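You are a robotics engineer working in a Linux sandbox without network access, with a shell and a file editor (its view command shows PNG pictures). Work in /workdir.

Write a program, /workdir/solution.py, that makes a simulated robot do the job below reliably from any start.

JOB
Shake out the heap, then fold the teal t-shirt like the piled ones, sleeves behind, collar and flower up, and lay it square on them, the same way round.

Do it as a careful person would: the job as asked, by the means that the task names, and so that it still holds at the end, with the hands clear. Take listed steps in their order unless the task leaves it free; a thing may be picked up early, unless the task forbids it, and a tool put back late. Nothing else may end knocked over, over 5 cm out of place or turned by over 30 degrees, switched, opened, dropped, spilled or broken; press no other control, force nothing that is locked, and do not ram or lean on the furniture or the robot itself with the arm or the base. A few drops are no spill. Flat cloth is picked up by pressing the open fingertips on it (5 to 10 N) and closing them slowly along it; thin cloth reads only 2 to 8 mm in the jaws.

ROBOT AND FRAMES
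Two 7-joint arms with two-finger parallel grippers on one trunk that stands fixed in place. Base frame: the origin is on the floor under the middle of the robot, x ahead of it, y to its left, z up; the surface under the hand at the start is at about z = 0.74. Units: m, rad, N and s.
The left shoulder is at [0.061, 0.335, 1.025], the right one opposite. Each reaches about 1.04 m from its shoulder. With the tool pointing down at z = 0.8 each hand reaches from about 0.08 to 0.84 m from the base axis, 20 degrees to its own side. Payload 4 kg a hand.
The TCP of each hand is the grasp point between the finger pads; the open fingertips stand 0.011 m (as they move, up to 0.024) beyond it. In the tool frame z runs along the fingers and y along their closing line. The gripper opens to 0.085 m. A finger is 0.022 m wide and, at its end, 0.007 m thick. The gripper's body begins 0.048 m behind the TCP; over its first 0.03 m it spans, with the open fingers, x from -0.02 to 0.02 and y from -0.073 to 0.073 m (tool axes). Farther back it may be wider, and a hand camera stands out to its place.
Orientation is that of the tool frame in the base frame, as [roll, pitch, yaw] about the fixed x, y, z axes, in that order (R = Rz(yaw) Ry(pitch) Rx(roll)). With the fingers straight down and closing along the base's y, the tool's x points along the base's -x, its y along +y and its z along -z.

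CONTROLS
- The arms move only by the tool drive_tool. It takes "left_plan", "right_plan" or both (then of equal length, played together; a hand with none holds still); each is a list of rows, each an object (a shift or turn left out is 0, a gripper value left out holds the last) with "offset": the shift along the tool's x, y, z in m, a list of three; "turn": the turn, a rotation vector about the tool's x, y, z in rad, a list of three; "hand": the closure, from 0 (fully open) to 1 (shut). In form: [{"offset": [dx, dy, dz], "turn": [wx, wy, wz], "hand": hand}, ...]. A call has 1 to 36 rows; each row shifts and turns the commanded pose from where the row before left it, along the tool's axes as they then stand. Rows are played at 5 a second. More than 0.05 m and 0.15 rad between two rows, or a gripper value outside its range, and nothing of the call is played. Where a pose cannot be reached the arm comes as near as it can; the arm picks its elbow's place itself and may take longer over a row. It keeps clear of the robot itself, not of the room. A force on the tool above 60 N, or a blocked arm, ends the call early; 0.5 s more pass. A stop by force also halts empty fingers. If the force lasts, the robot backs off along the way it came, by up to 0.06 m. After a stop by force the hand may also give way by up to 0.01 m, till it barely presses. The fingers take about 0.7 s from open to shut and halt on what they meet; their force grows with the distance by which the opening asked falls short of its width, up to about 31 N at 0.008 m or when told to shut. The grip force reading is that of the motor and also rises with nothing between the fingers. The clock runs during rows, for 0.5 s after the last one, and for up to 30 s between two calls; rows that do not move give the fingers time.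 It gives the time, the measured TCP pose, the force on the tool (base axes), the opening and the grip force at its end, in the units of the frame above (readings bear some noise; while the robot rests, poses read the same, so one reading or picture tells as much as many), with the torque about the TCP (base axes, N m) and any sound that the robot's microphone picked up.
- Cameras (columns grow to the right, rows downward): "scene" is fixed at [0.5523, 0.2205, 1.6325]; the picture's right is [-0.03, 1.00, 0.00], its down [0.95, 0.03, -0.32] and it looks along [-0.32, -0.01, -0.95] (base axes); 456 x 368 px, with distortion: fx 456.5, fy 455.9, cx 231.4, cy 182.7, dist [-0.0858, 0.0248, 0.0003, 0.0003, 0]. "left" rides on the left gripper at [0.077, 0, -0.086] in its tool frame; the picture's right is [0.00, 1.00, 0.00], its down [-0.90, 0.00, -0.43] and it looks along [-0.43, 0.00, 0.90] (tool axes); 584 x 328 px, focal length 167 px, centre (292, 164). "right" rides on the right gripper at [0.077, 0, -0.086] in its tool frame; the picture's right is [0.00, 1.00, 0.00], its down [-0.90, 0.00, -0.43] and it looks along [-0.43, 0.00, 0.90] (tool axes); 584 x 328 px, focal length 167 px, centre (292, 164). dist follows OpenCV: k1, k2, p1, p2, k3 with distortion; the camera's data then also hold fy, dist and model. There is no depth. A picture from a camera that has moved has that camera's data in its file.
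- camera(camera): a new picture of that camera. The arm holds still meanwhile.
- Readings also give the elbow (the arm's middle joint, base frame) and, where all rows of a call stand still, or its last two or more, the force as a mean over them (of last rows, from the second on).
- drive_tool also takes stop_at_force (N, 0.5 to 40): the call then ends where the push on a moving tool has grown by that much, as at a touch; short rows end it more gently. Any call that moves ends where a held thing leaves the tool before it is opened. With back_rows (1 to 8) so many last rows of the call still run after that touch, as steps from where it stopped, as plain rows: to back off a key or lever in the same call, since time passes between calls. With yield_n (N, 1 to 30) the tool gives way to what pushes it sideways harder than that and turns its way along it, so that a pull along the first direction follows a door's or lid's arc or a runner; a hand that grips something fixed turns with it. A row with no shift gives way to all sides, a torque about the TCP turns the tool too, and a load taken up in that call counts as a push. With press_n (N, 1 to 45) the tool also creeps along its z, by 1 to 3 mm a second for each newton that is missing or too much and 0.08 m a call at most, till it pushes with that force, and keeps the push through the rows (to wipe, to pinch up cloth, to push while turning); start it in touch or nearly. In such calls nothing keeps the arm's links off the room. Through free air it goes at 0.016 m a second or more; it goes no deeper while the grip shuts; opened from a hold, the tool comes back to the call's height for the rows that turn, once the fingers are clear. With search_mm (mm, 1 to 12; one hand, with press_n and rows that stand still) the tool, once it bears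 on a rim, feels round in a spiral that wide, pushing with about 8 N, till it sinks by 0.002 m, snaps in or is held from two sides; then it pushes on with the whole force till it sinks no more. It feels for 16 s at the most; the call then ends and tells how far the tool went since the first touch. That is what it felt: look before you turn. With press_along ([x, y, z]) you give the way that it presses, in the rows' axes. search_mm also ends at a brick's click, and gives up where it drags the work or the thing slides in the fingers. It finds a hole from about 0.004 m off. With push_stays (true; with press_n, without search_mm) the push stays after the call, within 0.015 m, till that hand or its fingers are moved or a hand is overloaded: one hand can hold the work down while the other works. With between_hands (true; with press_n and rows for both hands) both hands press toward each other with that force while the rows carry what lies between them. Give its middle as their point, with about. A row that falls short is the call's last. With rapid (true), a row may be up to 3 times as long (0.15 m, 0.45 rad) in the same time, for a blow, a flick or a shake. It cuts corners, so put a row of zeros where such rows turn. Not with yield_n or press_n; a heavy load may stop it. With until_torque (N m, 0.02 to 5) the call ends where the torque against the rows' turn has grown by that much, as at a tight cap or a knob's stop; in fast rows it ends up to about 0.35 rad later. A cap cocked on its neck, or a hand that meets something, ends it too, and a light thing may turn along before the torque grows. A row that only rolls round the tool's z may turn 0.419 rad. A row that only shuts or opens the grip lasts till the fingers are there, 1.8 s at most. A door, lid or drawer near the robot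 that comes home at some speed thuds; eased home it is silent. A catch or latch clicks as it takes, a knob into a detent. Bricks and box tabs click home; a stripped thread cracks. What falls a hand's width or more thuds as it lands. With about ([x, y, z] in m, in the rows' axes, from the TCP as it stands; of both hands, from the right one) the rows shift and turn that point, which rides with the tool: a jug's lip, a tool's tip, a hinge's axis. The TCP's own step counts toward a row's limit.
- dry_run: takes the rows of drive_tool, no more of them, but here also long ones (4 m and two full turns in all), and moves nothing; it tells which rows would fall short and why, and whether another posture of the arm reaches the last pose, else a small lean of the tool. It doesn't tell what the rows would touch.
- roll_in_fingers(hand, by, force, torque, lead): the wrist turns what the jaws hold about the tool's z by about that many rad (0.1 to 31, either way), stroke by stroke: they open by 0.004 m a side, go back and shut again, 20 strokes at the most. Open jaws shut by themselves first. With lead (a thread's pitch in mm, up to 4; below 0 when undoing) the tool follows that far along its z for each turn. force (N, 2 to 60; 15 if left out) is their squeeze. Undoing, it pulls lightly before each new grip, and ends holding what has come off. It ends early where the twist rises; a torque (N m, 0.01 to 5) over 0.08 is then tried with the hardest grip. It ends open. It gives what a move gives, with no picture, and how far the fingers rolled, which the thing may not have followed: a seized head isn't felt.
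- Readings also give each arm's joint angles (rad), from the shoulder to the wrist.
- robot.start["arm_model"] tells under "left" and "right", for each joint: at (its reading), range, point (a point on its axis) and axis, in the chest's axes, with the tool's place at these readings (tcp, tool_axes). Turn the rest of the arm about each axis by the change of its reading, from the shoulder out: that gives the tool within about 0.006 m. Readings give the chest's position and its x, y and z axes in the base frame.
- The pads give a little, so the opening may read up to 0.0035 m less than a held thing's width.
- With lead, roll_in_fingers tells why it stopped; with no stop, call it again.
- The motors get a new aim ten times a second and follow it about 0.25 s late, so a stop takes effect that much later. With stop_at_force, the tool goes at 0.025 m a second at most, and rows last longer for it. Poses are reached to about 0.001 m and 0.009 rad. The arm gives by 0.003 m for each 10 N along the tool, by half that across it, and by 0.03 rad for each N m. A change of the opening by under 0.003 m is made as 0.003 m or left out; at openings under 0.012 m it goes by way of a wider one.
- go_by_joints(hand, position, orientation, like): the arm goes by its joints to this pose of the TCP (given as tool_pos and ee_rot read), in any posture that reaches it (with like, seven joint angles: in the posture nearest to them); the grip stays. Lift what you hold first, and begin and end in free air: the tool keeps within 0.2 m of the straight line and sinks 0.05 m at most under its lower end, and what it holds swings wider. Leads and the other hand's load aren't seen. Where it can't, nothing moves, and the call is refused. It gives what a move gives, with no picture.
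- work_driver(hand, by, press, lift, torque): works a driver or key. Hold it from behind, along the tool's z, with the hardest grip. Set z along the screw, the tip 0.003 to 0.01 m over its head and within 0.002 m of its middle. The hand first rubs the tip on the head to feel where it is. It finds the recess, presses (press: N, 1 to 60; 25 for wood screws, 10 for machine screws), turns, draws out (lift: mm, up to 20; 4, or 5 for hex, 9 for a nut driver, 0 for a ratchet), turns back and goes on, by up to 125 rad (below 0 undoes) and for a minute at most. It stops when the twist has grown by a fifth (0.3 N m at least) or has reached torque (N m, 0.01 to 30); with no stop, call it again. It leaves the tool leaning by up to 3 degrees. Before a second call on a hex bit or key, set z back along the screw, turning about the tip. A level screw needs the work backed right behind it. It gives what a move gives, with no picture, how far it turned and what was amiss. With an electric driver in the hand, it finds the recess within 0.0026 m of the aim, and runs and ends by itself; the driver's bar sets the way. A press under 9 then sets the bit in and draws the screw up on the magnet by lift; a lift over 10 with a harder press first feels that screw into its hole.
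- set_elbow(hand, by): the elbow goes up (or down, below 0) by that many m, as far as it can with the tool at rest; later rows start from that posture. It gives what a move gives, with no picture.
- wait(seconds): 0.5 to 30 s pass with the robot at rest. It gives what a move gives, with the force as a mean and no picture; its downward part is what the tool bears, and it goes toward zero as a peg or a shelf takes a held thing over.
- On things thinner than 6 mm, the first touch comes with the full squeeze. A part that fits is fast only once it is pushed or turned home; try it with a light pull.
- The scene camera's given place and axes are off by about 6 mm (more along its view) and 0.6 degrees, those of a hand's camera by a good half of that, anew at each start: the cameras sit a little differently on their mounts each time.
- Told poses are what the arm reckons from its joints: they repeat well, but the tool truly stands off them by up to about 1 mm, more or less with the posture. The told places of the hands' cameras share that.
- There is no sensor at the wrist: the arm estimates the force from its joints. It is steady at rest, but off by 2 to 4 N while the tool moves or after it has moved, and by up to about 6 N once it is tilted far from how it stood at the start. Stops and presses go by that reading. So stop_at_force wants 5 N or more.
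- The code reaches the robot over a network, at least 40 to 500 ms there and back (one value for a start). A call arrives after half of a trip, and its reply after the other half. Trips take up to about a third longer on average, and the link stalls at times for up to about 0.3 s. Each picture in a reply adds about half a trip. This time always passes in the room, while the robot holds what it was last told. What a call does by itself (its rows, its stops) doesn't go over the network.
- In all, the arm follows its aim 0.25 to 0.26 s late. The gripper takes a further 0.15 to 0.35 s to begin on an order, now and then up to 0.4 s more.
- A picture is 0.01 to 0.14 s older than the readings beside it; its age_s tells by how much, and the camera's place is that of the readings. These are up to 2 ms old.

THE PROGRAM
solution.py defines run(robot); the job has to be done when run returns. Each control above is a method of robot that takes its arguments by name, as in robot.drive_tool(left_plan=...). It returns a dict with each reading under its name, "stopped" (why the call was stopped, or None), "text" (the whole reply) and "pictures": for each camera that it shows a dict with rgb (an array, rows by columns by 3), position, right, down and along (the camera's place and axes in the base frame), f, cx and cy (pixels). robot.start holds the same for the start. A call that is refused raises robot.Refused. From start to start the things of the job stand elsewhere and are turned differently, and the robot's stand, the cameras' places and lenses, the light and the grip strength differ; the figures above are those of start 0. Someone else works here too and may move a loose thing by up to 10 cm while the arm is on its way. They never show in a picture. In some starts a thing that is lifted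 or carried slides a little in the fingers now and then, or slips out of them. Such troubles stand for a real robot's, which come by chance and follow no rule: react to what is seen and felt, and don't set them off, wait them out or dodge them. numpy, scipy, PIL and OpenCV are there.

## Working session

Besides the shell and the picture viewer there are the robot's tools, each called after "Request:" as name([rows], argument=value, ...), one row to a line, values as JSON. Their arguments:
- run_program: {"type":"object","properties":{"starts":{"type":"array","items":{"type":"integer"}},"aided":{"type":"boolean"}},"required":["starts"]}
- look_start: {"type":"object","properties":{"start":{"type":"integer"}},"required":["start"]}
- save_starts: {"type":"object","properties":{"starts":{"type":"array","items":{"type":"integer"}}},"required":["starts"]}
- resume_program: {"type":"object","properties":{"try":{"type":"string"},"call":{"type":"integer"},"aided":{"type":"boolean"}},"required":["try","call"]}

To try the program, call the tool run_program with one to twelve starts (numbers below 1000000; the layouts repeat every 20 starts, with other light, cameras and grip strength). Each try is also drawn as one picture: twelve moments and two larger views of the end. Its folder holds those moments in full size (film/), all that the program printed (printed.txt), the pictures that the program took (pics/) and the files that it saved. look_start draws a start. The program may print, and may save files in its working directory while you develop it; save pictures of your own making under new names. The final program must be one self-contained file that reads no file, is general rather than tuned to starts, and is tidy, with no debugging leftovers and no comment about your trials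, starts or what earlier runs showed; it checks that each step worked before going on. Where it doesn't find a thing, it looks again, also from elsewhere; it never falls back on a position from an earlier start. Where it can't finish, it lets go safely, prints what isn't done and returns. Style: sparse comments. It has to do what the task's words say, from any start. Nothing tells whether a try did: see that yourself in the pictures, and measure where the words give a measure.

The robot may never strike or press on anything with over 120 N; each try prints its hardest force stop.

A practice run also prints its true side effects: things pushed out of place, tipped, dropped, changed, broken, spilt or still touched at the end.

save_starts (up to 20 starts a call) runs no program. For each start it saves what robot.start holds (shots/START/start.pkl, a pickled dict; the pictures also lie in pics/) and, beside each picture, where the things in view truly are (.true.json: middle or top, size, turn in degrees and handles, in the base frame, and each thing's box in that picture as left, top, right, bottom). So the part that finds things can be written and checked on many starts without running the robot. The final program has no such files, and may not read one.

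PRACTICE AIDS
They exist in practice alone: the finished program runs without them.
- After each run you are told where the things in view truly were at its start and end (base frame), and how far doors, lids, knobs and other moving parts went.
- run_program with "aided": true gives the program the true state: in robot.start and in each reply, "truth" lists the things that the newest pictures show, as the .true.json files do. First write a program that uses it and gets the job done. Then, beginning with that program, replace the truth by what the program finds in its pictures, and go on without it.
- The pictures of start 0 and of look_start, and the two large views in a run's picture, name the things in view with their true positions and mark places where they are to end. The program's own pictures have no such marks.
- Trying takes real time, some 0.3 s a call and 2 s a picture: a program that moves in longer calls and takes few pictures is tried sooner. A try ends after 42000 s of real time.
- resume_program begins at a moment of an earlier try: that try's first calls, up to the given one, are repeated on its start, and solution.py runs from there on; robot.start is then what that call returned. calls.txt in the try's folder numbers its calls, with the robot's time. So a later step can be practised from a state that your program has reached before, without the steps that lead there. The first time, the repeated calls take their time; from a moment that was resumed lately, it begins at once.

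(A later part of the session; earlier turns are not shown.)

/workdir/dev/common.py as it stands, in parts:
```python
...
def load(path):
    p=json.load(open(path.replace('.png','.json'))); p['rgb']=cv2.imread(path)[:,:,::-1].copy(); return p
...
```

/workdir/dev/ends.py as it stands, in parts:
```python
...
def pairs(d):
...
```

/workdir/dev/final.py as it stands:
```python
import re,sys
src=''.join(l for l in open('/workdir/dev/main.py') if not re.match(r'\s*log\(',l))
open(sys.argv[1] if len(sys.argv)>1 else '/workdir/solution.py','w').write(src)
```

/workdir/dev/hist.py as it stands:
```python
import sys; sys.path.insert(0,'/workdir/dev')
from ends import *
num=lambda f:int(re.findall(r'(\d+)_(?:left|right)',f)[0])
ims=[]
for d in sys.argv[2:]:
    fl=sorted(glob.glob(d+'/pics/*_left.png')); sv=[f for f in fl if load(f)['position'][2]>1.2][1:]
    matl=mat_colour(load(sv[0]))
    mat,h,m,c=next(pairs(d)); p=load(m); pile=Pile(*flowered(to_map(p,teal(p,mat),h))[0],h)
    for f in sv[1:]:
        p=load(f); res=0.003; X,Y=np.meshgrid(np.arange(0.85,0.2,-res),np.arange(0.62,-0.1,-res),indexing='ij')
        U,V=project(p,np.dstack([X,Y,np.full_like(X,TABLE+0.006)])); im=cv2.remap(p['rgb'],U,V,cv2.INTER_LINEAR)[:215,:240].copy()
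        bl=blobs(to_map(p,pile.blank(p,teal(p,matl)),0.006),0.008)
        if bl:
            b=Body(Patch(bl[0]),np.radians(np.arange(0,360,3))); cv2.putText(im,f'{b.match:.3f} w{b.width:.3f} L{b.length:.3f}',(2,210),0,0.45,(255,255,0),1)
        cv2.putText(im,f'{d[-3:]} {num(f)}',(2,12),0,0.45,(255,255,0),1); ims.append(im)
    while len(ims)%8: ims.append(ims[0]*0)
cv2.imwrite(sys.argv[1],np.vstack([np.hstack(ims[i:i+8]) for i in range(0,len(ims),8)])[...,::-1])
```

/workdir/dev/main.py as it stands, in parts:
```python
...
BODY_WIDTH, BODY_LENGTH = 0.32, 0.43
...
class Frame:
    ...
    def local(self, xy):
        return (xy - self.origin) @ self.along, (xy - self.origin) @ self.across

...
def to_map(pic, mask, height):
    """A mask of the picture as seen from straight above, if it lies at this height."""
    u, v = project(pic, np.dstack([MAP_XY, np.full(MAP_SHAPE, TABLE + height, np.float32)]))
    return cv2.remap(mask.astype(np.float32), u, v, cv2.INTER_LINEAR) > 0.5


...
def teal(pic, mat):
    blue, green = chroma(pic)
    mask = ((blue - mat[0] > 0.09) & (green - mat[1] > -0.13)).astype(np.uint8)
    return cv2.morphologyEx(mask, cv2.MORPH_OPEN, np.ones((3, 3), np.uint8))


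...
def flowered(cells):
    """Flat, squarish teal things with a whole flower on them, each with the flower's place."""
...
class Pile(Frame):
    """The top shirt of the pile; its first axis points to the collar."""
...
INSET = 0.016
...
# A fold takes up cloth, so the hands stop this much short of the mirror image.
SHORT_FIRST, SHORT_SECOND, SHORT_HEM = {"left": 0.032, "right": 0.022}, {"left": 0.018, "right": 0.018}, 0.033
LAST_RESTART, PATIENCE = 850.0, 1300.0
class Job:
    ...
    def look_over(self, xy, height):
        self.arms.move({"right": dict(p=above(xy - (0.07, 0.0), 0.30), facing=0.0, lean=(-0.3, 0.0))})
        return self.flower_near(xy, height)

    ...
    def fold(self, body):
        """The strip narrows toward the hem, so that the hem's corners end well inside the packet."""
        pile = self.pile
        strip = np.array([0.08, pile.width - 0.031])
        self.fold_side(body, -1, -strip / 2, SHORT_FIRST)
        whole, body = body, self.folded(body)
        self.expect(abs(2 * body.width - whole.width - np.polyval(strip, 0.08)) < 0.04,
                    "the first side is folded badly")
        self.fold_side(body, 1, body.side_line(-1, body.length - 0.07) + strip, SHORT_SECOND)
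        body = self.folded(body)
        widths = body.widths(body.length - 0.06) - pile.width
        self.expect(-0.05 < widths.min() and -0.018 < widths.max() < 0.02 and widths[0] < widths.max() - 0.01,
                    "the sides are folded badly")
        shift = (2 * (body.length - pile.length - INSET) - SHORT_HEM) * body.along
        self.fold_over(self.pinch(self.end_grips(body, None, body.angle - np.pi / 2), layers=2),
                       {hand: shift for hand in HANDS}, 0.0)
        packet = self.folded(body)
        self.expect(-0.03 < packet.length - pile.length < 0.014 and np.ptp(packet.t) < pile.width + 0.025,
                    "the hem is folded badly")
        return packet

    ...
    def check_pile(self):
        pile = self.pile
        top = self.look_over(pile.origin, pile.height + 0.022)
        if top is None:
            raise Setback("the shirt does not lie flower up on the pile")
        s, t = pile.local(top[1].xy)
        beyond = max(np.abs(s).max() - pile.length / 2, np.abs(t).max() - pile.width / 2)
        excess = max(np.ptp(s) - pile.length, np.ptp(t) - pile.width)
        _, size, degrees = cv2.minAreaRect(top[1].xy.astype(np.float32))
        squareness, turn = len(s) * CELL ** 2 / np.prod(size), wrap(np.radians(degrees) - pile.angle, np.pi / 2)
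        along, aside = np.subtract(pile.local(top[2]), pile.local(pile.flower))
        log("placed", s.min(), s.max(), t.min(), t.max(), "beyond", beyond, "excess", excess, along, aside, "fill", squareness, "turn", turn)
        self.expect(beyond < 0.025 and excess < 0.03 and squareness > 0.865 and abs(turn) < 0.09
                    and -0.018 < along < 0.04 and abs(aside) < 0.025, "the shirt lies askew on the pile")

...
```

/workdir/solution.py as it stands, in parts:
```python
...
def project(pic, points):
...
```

```bash
cd /workdir; python3 - <<'EOF'
p='/workdir/dev/main.py'; s=open(p).read()
def rep(a,b):
    global s
    assert s.count(a)==1,a
    s=s.replace(a,b)
rep('''        shift = (2 * (body.length - pile.length - INSET) - SHORT_HEM) * body.along
''','''        length = 0.3 * body.length + 0.7 * BODY_LENGTH  # a bunched collar end comes out again when it hangs
        shift = (2 * (length - pile.length - INSET) - SHORT_HEM) * body.along
''')
rep('{"left": 0.018, "right": 0.018}, 0.033','{"left": 0.018, "right": 0.018}, 0.027')
rep('-0.03 < packet.length - pile.length < 0.014','-0.035 < packet.length - pile.length < 0.014')
rep('excess = max(np.ptp(s) - pile.length, np.ptp(t) - pile.width)','misfit = max(abs(np.ptp(s) - pile.length), abs(np.ptp(t) - pile.width))')
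rep('"excess", excess','"misfit", misfit')
rep('excess < 0.03 and','misfit < 0.019 and')
open(p,'w').write(s)
EOF
cd dev; python3 final.py; cd ..; diff solution.py dev/old/final_022.py; cp solution.py dev/old/final_023.py; cp dev/main.py dev/old/main_023.py; awk 'length>121' solution.py | wc -l
cat > /tmp/chk.py <<'EOF'
import sys; sys.path.insert(0,'/workdir/dev')
from ends import *
for d in sys.argv[1:]:
    for mat,h,m,c in pairs(d):
        p=load(m); j=Job.__new__(Job); j.pile=Pile(*flowered(to_map(p,teal(p,mat),h))[0],h); q=load(c)
        j.look_over=lambda xy,z:(q,*flowered(to_map(q,teal(q,mat),z))[0]); r=[]; j.expect=lambda g,t:r.append(bool(g)); j.check_pile()
        s,t=j.pile.local(j.look_over(0,h+0.022)[1].xy); print(d[5:],c[-13:-10],r[0],round(np.ptp(s)-j.pile.length,3),round(np.ptp(t)-j.pile.width,3))
EOF
python3 /tmp/chk.py runs/022_* runs/021_* runs/017_*
```

```text
493c493
< SHORT_FIRST, SHORT_SECOND, SHORT_HEM = {"left": 0.032, "right": 0.022}, {"left": 0.018, "right": 0.018}, 0.027
---
> SHORT_FIRST, SHORT_SECOND, SHORT_HEM = {"left": 0.032, "right": 0.022}, {"left": 0.018, "right": 0.018}, 0.033
888,889c888
<         length = 0.3 * body.length + 0.7 * BODY_LENGTH  # a bunched collar end comes out again when it hangs
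<         shift = (2 * (length - pile.length - INSET) - SHORT_HEM) * body.along
---
>         shift = (2 * (body.length - pile.length - INSET) - SHORT_HEM) * body.along
893c892
<         self.expect(-0.035 < packet.length - pile.length < 0.014 and np.ptp(packet.t) < pile.width + 0.025,
---
>         self.expect(-0.03 < packet.length - pile.length < 0.014 and np.ptp(packet.t) < pile.width + 0.025,
937c936
<         misfit = max(abs(np.ptp(s) - pile.length), abs(np.ptp(t) - pile.width))
---
>         excess = max(np.ptp(s) - pile.length, np.ptp(t) - pile.width)
941c940
<         self.expect(beyond < 0.025 and misfit < 0.019 and squareness > 0.865 and abs(turn) < 0.09
---
>         self.expect(beyond < 0.025 and excess < 0.03 and squareness > 0.865 and abs(turn) < 0.09
0
022_start212 140 True -0.005 -0.014
022_start215 139 True 0.016 0.006
022_start221 139 False 0.014 0.013
022_start221 263 True 0.003 -0.011
022_start222 240 True 0.004 -0.006
022_start227 142 False 0.023 0.009
022_start227 266 False 0.01 -0.005
022_start227 481 True 0.014 0.002
022_start236 140 False 0.024 0.008
021_start210 123 True 0.013 0.017
021_start211 190 False 0.016 0.001
021_start211 314 False 0.024 0.009
021_start213 218 False 0.02 0.005
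021_start217 128 False 0.02 0.024
021_start217 386 False 0.027 0.009
021_start218 158 True 0.009 -0.002
021_start219 141 False 0.016 0.012
017_start141 104 True 0.001 0.001
017_start142 092 True 0.001 -0.002
017_start147 092 True -0.001 0.002
017_start154 092 True 0.01 -0.002
017_start156 125 True -0.003 0.007
017_start159 094 True 0.001 -0.001
```

Request:
run_program(starts=[220,223,225,228,234])

```text
start 220: the program ran to its end; ended at 386 s after 151 calls; force stops 0; side effects: none; picture: runs/023_start220/film.png
truly, at the start (base frame, m): teal t-shirt middle [0.435, 0.339, 0.775], its own corners (two of the hem, then the upper outer ends) [[0.442, 0.383, 0.741], [0.462, 0.333, 0.742], [0.445, 0.223, 0.741], [0.377, 0.379, 0.741]], the middle of its top edge [0.434, 0.309, 0.797], 18% lying open; folded teal t-shirt middle [0.442, -0.136, 0.78], turned -109.0 degrees; folded teal t-shirt middle [0.436, -0.142, 0.759], turned -111.0 degrees; pile board middle [0.439, -0.14, 0.744], turned -110.0 degrees
truly, at the end (base frame, m): teal t-shirt middle [0.425, -0.127, 0.804], its own corners (two of the hem, then the upper outer ends) [[0.524, -0.13, 0.81], [0.491, -0.193, 0.813], [0.44, -0.145, 0.8], [0.453, -0.096, 0.8]], the middle of its top edge [0.526, -0.175, 0.797], 26% lying open; folded teal t-shirt middle [0.441, -0.136, 0.78], turned -109.0 degrees; folded teal t-shirt middle [0.436, -0.142, 0.759], turned -111.0 degrees; pile board middle [0.439, -0.14, 0.744], turned -110.0 degrees

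start 223: the program ran to its end; ended at 571 s after 213 calls; force stops 0; side effects: none; picture: runs/023_start223/film.png
truly, at the start (base frame, m): teal t-shirt middle [0.438, 0.335, 0.772], its own corners (two of the hem, then the upper outer ends) [[0.359, 0.331, 0.741], [0.431, 0.34, 0.741], [0.487, 0.237, 0.741], [0.383, 0.412, 0.741]], the middle of its top edge [0.522, 0.313, 0.745], 20% lying open; folded teal t-shirt middle [0.42, -0.251, 0.78], turned -93.0 degrees; folded teal t-shirt middle [0.418, -0.263, 0.759], turned -96.0 degrees; pile board middle [0.418, -0.256, 0.744], turned -95.0 degrees
truly, at the end (base frame, m): teal t-shirt middle [0.404, -0.252, 0.804], its own corners (two of the hem, then the upper outer ends) [[0.506, -0.228, 0.812], [0.507, -0.272, 0.801], [0.421, -0.211, 0.801], [0.421, -0.16, 0.797]], the middle of its top edge [0.514, -0.27, 0.801], 25% lying open; folded teal t-shirt middle [0.42, -0.251, 0.78], turned -93.0 degrees; folded teal t-shirt middle [0.418, -0.263, 0.759], turned -96.0 degrees; pile board middle [0.418, -0.256, 0.744], turned -95.0 degrees
truly, parts that move: stock room door turns from 0 (shut) to 100 (open) degrees: 92 at the start, 92 to 92 on the way, 92 at the end; stock room door lever turns from 0 (shut) to 40 (open) degrees: -0 at the start, -0 to -0 on the way, -0 at the end

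start 225: the program ran to its end; ended at 869 s after 335 calls; force stops 0; side effects: none; picture: runs/023_start225/film.png
truly, at the start (base frame, m): teal t-shirt middle [0.438, 0.335, 0.772], its own corners (two of the hem, then the upper outer ends) [[0.359, 0.331, 0.741], [0.431, 0.34, 0.741], [0.487, 0.237, 0.741], [0.383, 0.412, 0.741]], the middle of its top edge [0.522, 0.313, 0.745], 20% lying open; folded teal t-shirt middle [0.461, -0.135, 0.78], turned -102.0 degrees; folded teal t-shirt middle [0.458, -0.146, 0.759], turned -105.0 degrees; pile board middle [0.459, -0.14, 0.744], turned -104.0 degrees
truly, at the end (base frame, m): teal t-shirt middle [0.451, -0.125, 0.804], its own corners (two of the hem, then the upper outer ends) [[0.549, -0.103, 0.798], [0.528, -0.202, 0.792], [0.488, -0.17, 0.799], [0.507, -0.118, 0.798]], the middle of its top edge [0.566, -0.141, 0.792], 27% lying open; folded teal t-shirt middle [0.461, -0.135, 0.78], turned -102.0 degrees; folded teal t-shirt middle [0.458, -0.146, 0.759], turned -105.0 degrees; pile board middle [0.459, -0.14, 0.744], turned -104.0 degrees
truly, parts that move: stock room door turns from 0 (shut) to 100 (open) degrees: 92 at the start, 92 to 92 on the way, 92 at the end
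Not done: the shirt does not lie neatly folded on the pile; the shirt lies askew on the pile

start 228: the program ran to its end; ended at 280 s after 113 calls; force stops 0; side effects: none; picture: runs/023_start228/film.png
truly, at the start (base frame, m): teal t-shirt middle [0.435, 0.339, 0.775], its own corners (two of the hem, then the upper outer ends) [[0.442, 0.383, 0.741], [0.462, 0.333, 0.742], [0.445, 0.223, 0.741], [0.377, 0.379, 0.741]], the middle of its top edge [0.434, 0.309, 0.797], 18% lying open; folded teal t-shirt middle [0.406, -0.191, 0.78], turned -87.0 degrees; folded teal t-shirt middle [0.407, -0.198, 0.759], turned -89.0 degrees; pile board middle [0.405, -0.196, 0.744], turned -88.0 degrees
truly, at the end (base frame, m): teal t-shirt middle [0.399, -0.192, 0.804], its own corners (two of the hem, then the upper outer ends) [[0.477, -0.163, 0.792], [0.491, -0.219, 0.793], [0.441, -0.177, 0.801], [0.444, -0.19, 0.806]], the middle of its top edge [0.512, -0.189, 0.792], 27% lying open; folded teal t-shirt middle [0.406, -0.191, 0.78], turned -87.0 degrees; folded teal t-shirt middle [0.407, -0.198, 0.759], turned -89.0 degrees; pile board middle [0.405, -0.196, 0.744], turned -88.0 degrees
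truly, parts that move: stock room door turns from 0 (shut) to 100 (open) degrees: 92 at the start, 92 to 92 on the way, 92 at the end; stock room door lever turns from 0 (shut) to 40 (open) degrees: -0 at the start, -0 to -0 on the way, -0 at the end

start 234: the program ran to its end; ended at 628 s after 259 calls; force stops 0; side effects: none; picture: runs/023_start234/film.png
truly, at the start (base frame, m): teal t-shirt middle [0.432, 0.317, 0.772], its own corners (two of the hem, then the upper outer ends) [[0.511, 0.321, 0.741], [0.439, 0.312, 0.741], [0.383, 0.415, 0.741], [0.487, 0.24, 0.741]], the middle of its top edge [0.348, 0.339, 0.745], 20% lying open; folded teal t-shirt middle [0.399, -0.221, 0.78], turned -89.0 degrees; folded teal t-shirt middle [0.398, -0.229, 0.759], turned -91.0 degrees; pile board middle [0.398, -0.226, 0.744], turned -90.0 degrees
truly, at the end (base frame, m): teal t-shirt middle [0.395, -0.222, 0.805], its own corners (two of the hem, then the upper outer ends) [[0.475, -0.201, 0.792], [0.482, -0.247, 0.796], [0.455, -0.255, 0.807], [0.472, -0.203, 0.802]], the middle of its top edge [0.514, -0.242, 0.791], 26% lying open; folded teal t-shirt middle [0.399, -0.221, 0.78], turned -89.0 degrees; folded teal t-shirt middle [0.398, -0.229, 0.759], turned -91.0 degrees; pile board middle [0.398, -0.226, 0.744], turned -90.0 degrees
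truly, parts that move: stock room door turns from 0 (shut) to 100 (open) degrees: 92 at the start, 92 to 92 on the way, 92 at the end; stock room door lever turns from 0 (shut) to 40 (open) degrees: -0 at the start, -0 to -0 on the way, -0 at the end
```

```bash
cd /workdir; cp -r runs/023_* dev/keep/; python3 dev/ends.py /tmp/ends23.png runs/023_*; python3 /tmp/chk.py runs/023_*; python3 dev/fin3.py /tmp/f23.png runs/023_start220:0.441,-0.136,-109 runs/023_start223:0.42,-0.251,-93 runs/023_start225:0.461,-0.135,-102 runs/023_start228:0.406,-0.191,-87 runs/023_start234:0.399,-0.221,-89; python3 dev/lens.py runs/023_* | head -12; python3 dev/hist.py /tmp/h1.png runs/023_start225 runs/023_start220; python3 dev/hist.py /tmp/h2.png runs/023_start223 runs/023_start234 runs/023_start228
```

```text
023_start220 183 beyond 0.006 excess 0.002 sq 0.910 own 0.912 ang   0.3 along -0.006 aside -0.007 out 0.004 size 0.211 0.183
023_start223 126 beyond 0.022 excess 0.025 sq 0.906 own 0.909 ang   1.8 along  0.030 aside -0.006 out 0.005 size 0.239 0.185
023_start223 251 beyond -0.000 excess -0.001 sq 0.895 own 0.900 ang   1.5 along  0.000 aside -0.022 out 0.010 size 0.208 0.180
023_start225 382 beyond 0.011 excess 0.007 sq 0.873 own 0.895 ang   5.9 along  0.011 aside  0.001 out 0.010 size 0.218 0.188
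023_start228 139 beyond 0.007 excess 0.005 sq 0.894 own 0.901 ang  -1.2 along  0.013 aside -0.007 out 0.006 size 0.215 0.186
023_start234 140 beyond 0.018 excess 0.016 sq 0.863 own 0.888 ang  -7.1 along  0.022 aside -0.005 out 0.010 size 0.227 0.187
023_start234 299 beyond 0.013 excess 0.010 sq 0.902 own 0.903 ang  -1.8 along  0.021 aside -0.013 out 0.004 size 0.224 0.172
023_start220 183 True -0.006 0.002
023_start223 126 False 0.025 0.004
023_start223 251 True -0.01 -0.001
023_start225 382 False 0.007 0.005
023_start228 139 True 0.0 0.005
023_start234 140 False 0.016 0.008
023_start234 299 True 0.01 -0.009
runs/023_start220 183_right.png s [-0.117  0.096] t [-0.088  0.096] fill 0.904
runs/023_start223 251_right.png s [-0.109  0.1  ] t [-0.089  0.091] fill 0.893
runs/023_start225 382_right.png s [-0.117  0.108] t [-0.081  0.105] fill 0.873
runs/023_start228 139_right.png s [-0.109  0.103] t [-0.092  0.09 ] fill 0.895
runs/023_start234 299_right.png s [-0.103  0.122] t [-0.081  0.09 ] fill 0.905
023_start220 [ 1.     0.419  0.41   0.217  0.204  0.209  0.221  0.086  0.011 -0.006
 -0.006  0.047]
023_start223 [1.    0.412 0.406 0.216 0.187 0.208 0.249 0.118 0.005 0.028 0.025 0.046]
023_start223 [ 1.     0.425  0.415  0.218  0.21   0.203  0.217  0.084  0.003 -0.001
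 -0.01   0.046]
023_start225 [1.    0.41  0.409 0.217 0.199 0.202 0.235 0.103 0.01  0.008 0.007 0.047]
023_start228 [1.    0.43  0.423 0.216 0.206 0.207 0.22  0.094 0.002 0.007 0.    0.038]
023_start234 [1.    0.43  0.422 0.216 0.196 0.216 0.242 0.106 0.003 0.023 0.016 0.047]
023_start234 [ 1.     0.432  0.418  0.216  0.205  0.206  0.234  0.102 -0.001  0.018
  0.01   0.047]
pat flat strip pile fold packet | end flower-fold foldover collarover excess h
end [2] [ 0.0051  0.0051 -0.421 ] sd 0.0117 -> 0.0114
```

View /tmp/f23.png

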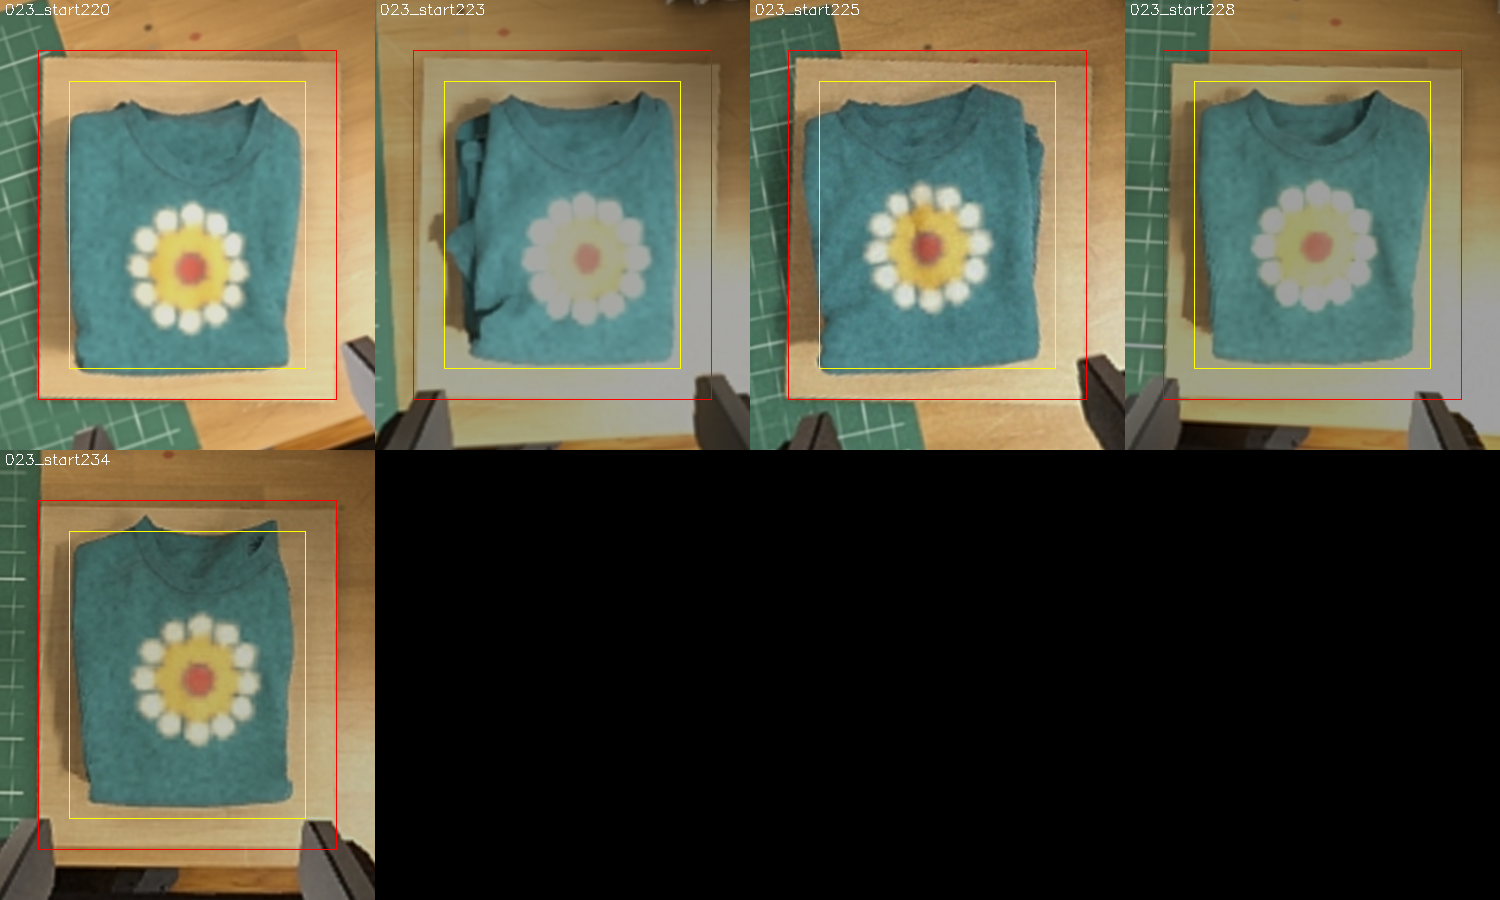

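View /tmp/ends23.png

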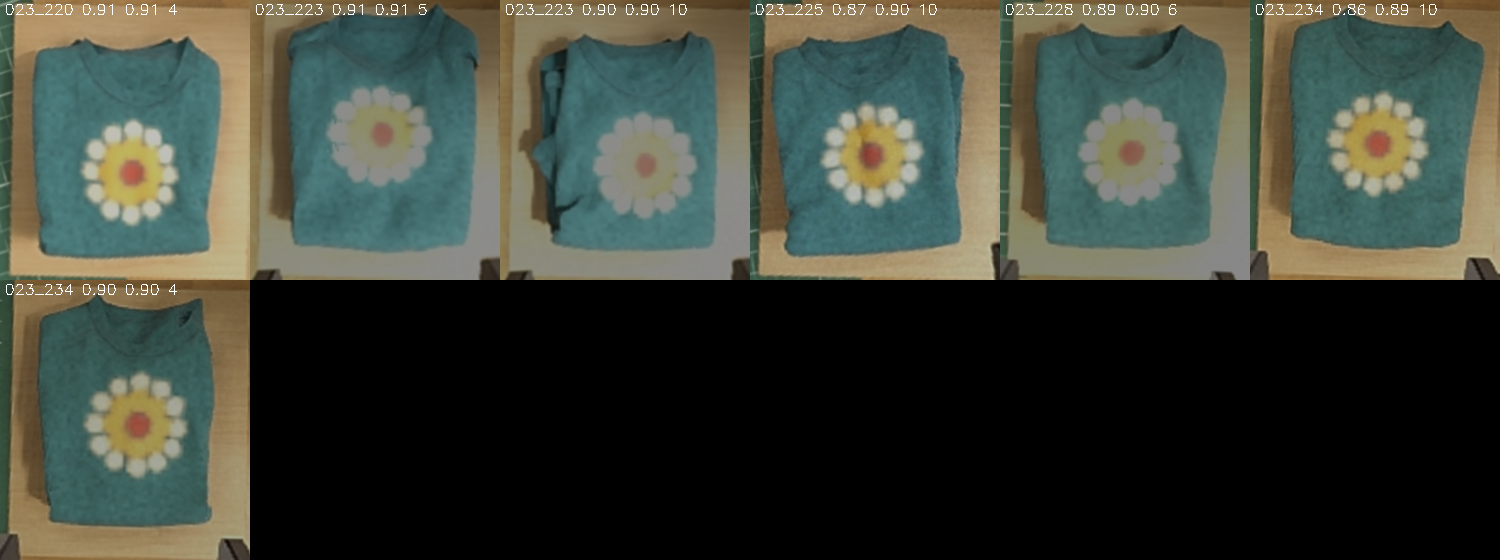

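View /tmp/h1.png

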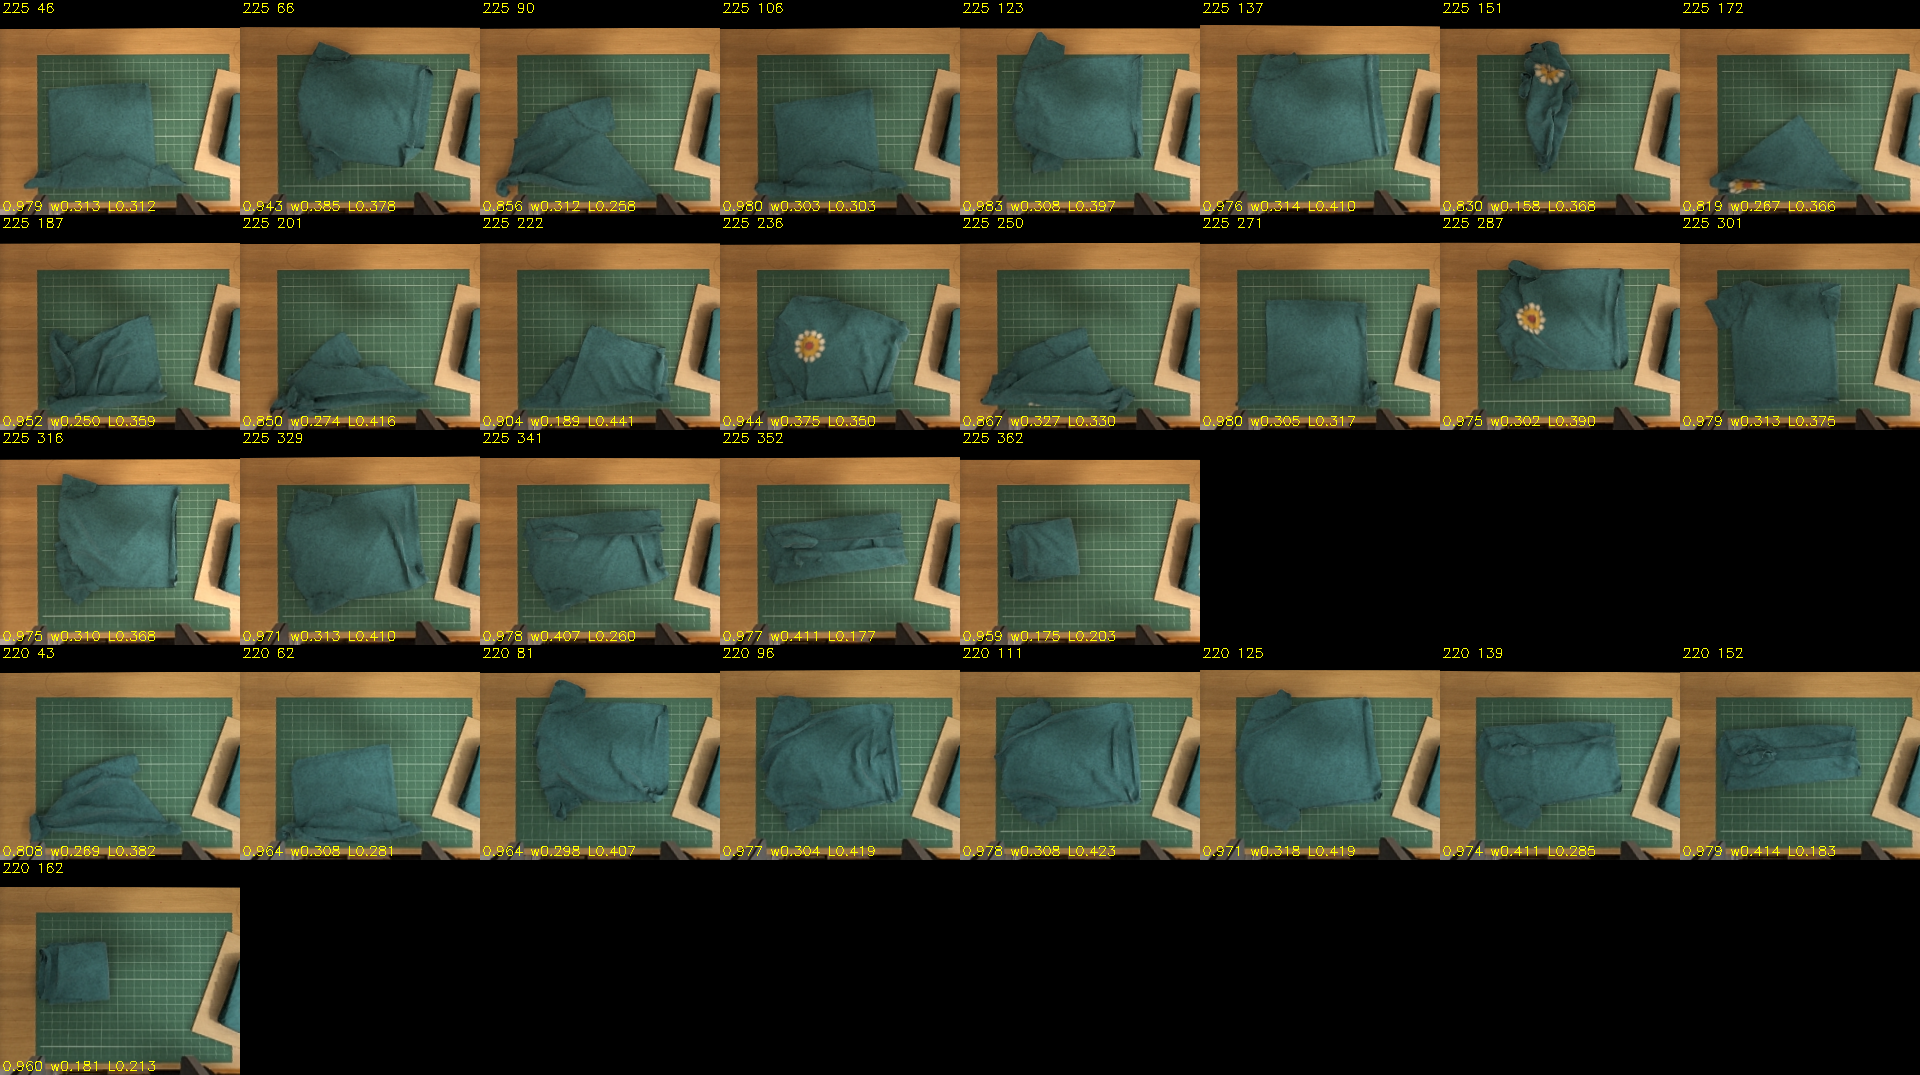

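View /tmp/h2.png

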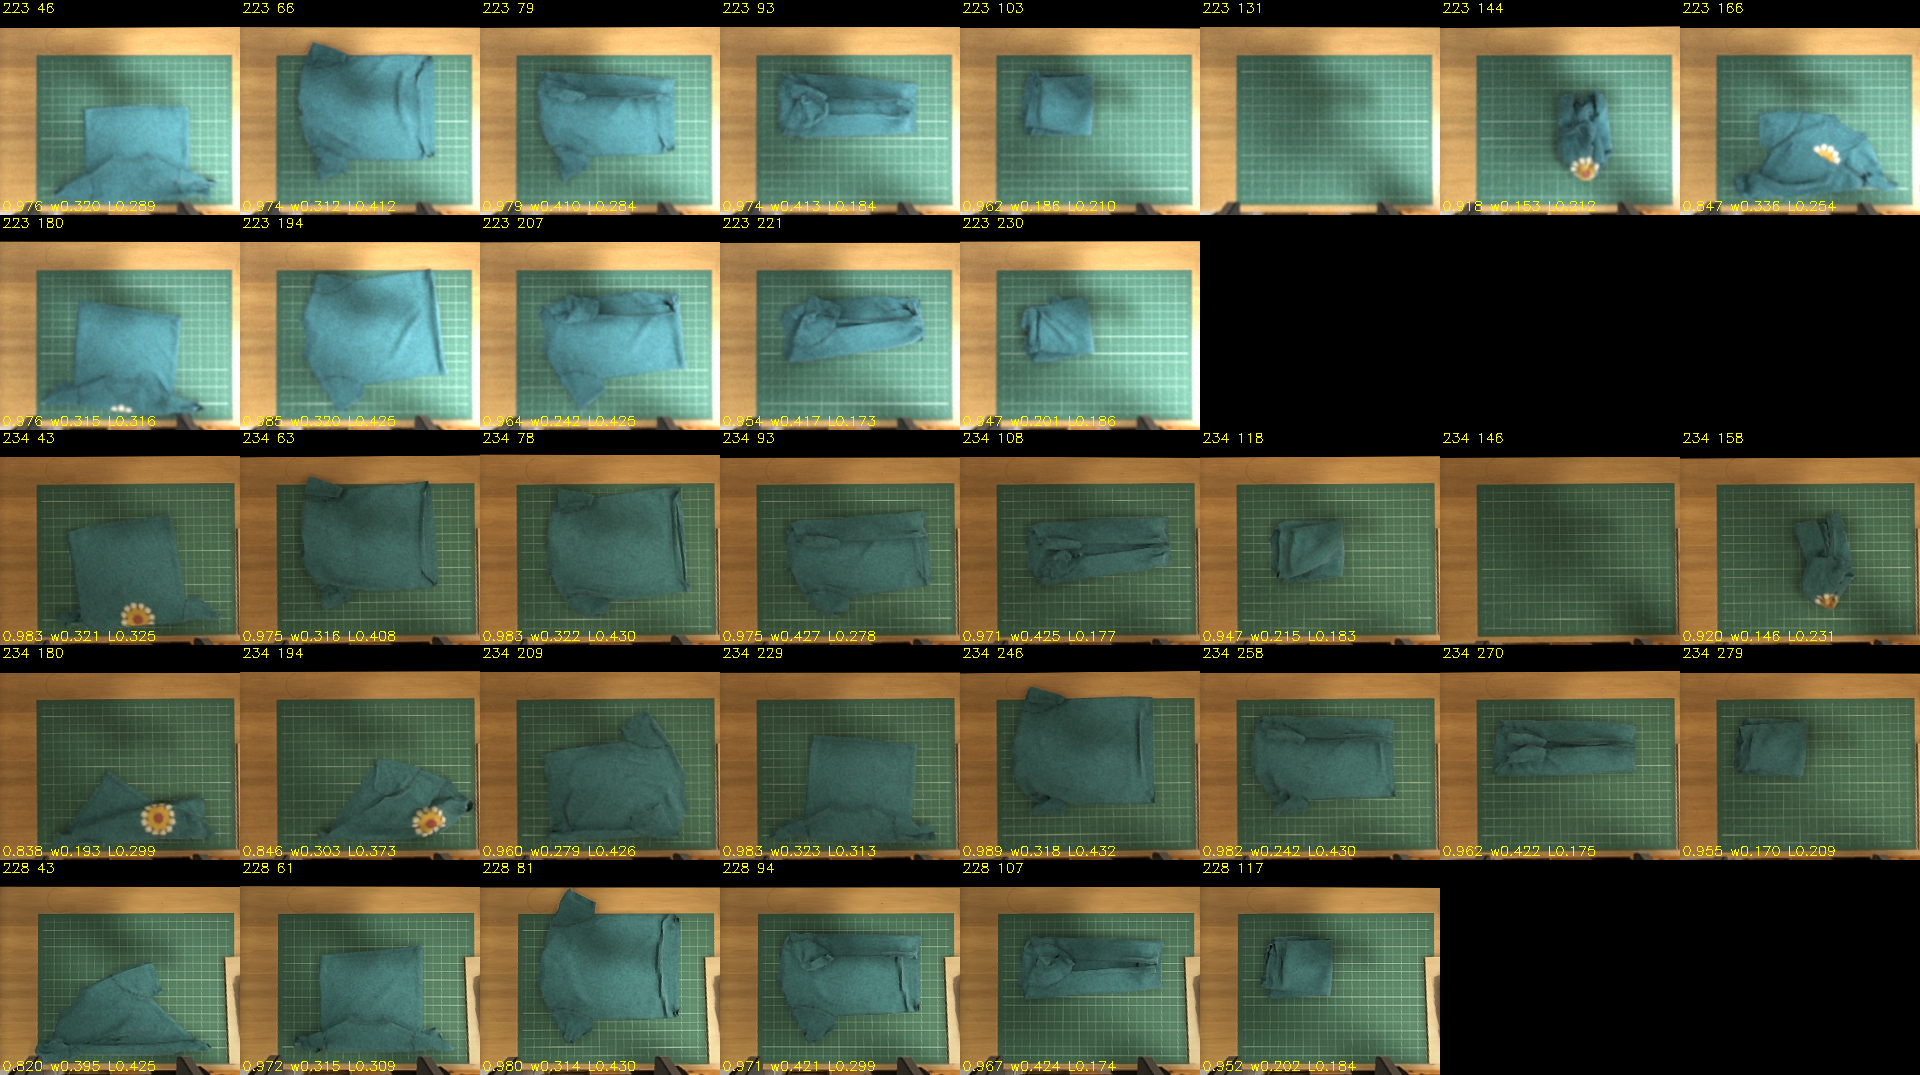

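```bash
cd /workdir; cmp solution.py dev/old/final_023.py && echo same_as_built; ls runs/023_start225; cmp solution.py runs/023_start225/solution.py && echo same_as_run; grep -n "open(\|truth\|pickle\|imwrite" solution.py; grep -n "#" solution.py; sed -n 112,134p runs/023_start225/calls.txt; ls runs/023_start225/pics/*.png | awk -F/ '{n=substr($NF,1,3)+0; if(n>=135&&n<=152)print}'; python3 - <<'EOF'
import sys; sys.path.insert(0,'/workdir/dev')
from ends import *
ims=[]
for k in ('223','225','234'):
    mat,h,m,c=list(pairs('runs/023_start'+k))[-1]; p=load(m); pile=Pile(*flowered(to_map(p,teal(p,mat),h))[0],h); p=load(c)
    res=0.0005; S,T=np.meshgrid(np.arange(0.14,-0.14,-res),np.arange(0.125,-0.125,-res),indexing='ij')
    P=pile.origin+S[...,None]*pile.along+T[...,None]*pile.across; U,V=project(p,np.dstack([P,np.full_like(S,0.803)]))
    im=cv2.remap(p['rgb'],U,V,cv2.INTER_CUBIC); im=np.clip(im*(135/np.percentile(im[200:400,180:360,1],40)),0,255).astype('u1')
    im[::20,::20]=(255,255,0); im[1::20,::20]=(255,255,0); cv2.putText(im,k+' dots 1 cm',(4,14),0,0.5,(255,0,0),1); ims.append(im)
cv2.imwrite('/tmp/z.png',np.hstack(ims)[...,::-1])
EOF
```

```text
same_as_built
calls.txt
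film
film.png
pics
printed.txt
solution.py
same_as_run
19:FINGERTIP = 0.0243  # beyond the TCP, with the jaws shut
21:LEFT_LIMIT = 0.53  # keeps the hands off the wall
23:FLOWER_FOOT = 0.238  # from the hem
40:# Geometry
80:# Pictures
269:# Arms
485:# The job
490:# Height and share of the opening, row by row: the fingertips reach farther as they close.
492:# A fold takes up cloth, so the hands stop this much short of the mirror image.
510:    # Looking
606:    # Handling
696:    # Unfolding
836:    # Folding
888:        length = 0.3 * body.length + 0.7 * BODY_LENGTH  # a bunched collar end comes out again when it hangs
112 290.4 s drive_tool
113 293.4 s drive_tool
114 295.8 s drive_tool
115 298.1 s drive_tool
116 301.4 s drive_tool
117 304.7 s drive_tool
118 306.7 s drive_tool
119 306.9 s camera
120 307.1 s camera
121 308.6 s drive_tool
122 311.1 s drive_tool
123 311.3 s camera
124 315.5 s drive_tool
125 321.1 s drive_tool
126 325.1 s drive_tool
127 325.3 s camera
128 327.4 s drive_tool
129 327.5 s camera
130 332.9 s drive_tool
131 336.0 s drive_tool
132 339.4 s drive_tool
133 344.1 s drive_tool
134 347.3 s drive_tool
runs/023_start225/pics/136_right.png
runs/023_start225/pics/137_left.png
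runs/023_start225/pics/139_left.png
runs/023_start225/pics/140_right.png
runs/023_start225/pics/150_right.png
runs/023_start225/pics/151_left.png
```

View /tmp/z.png

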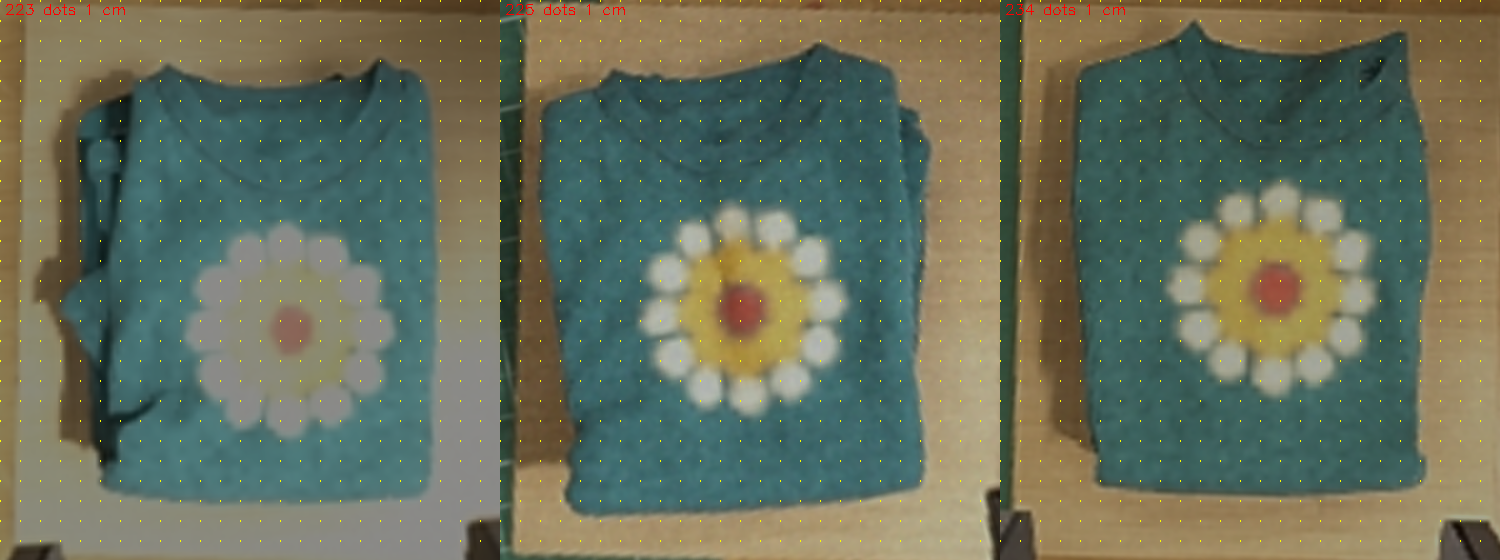

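View /workdir/runs/023_start225/film.png

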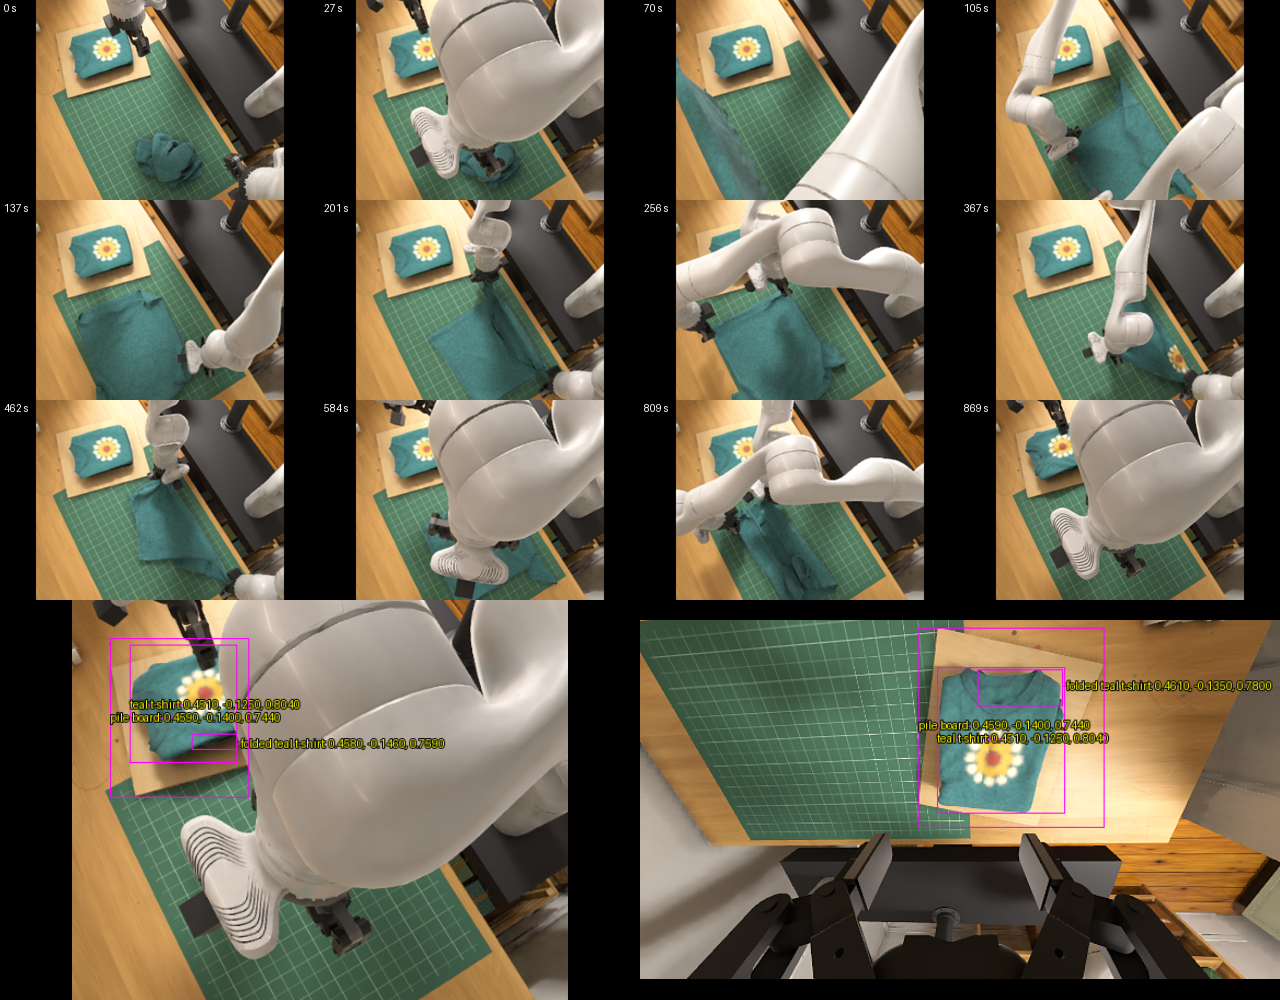

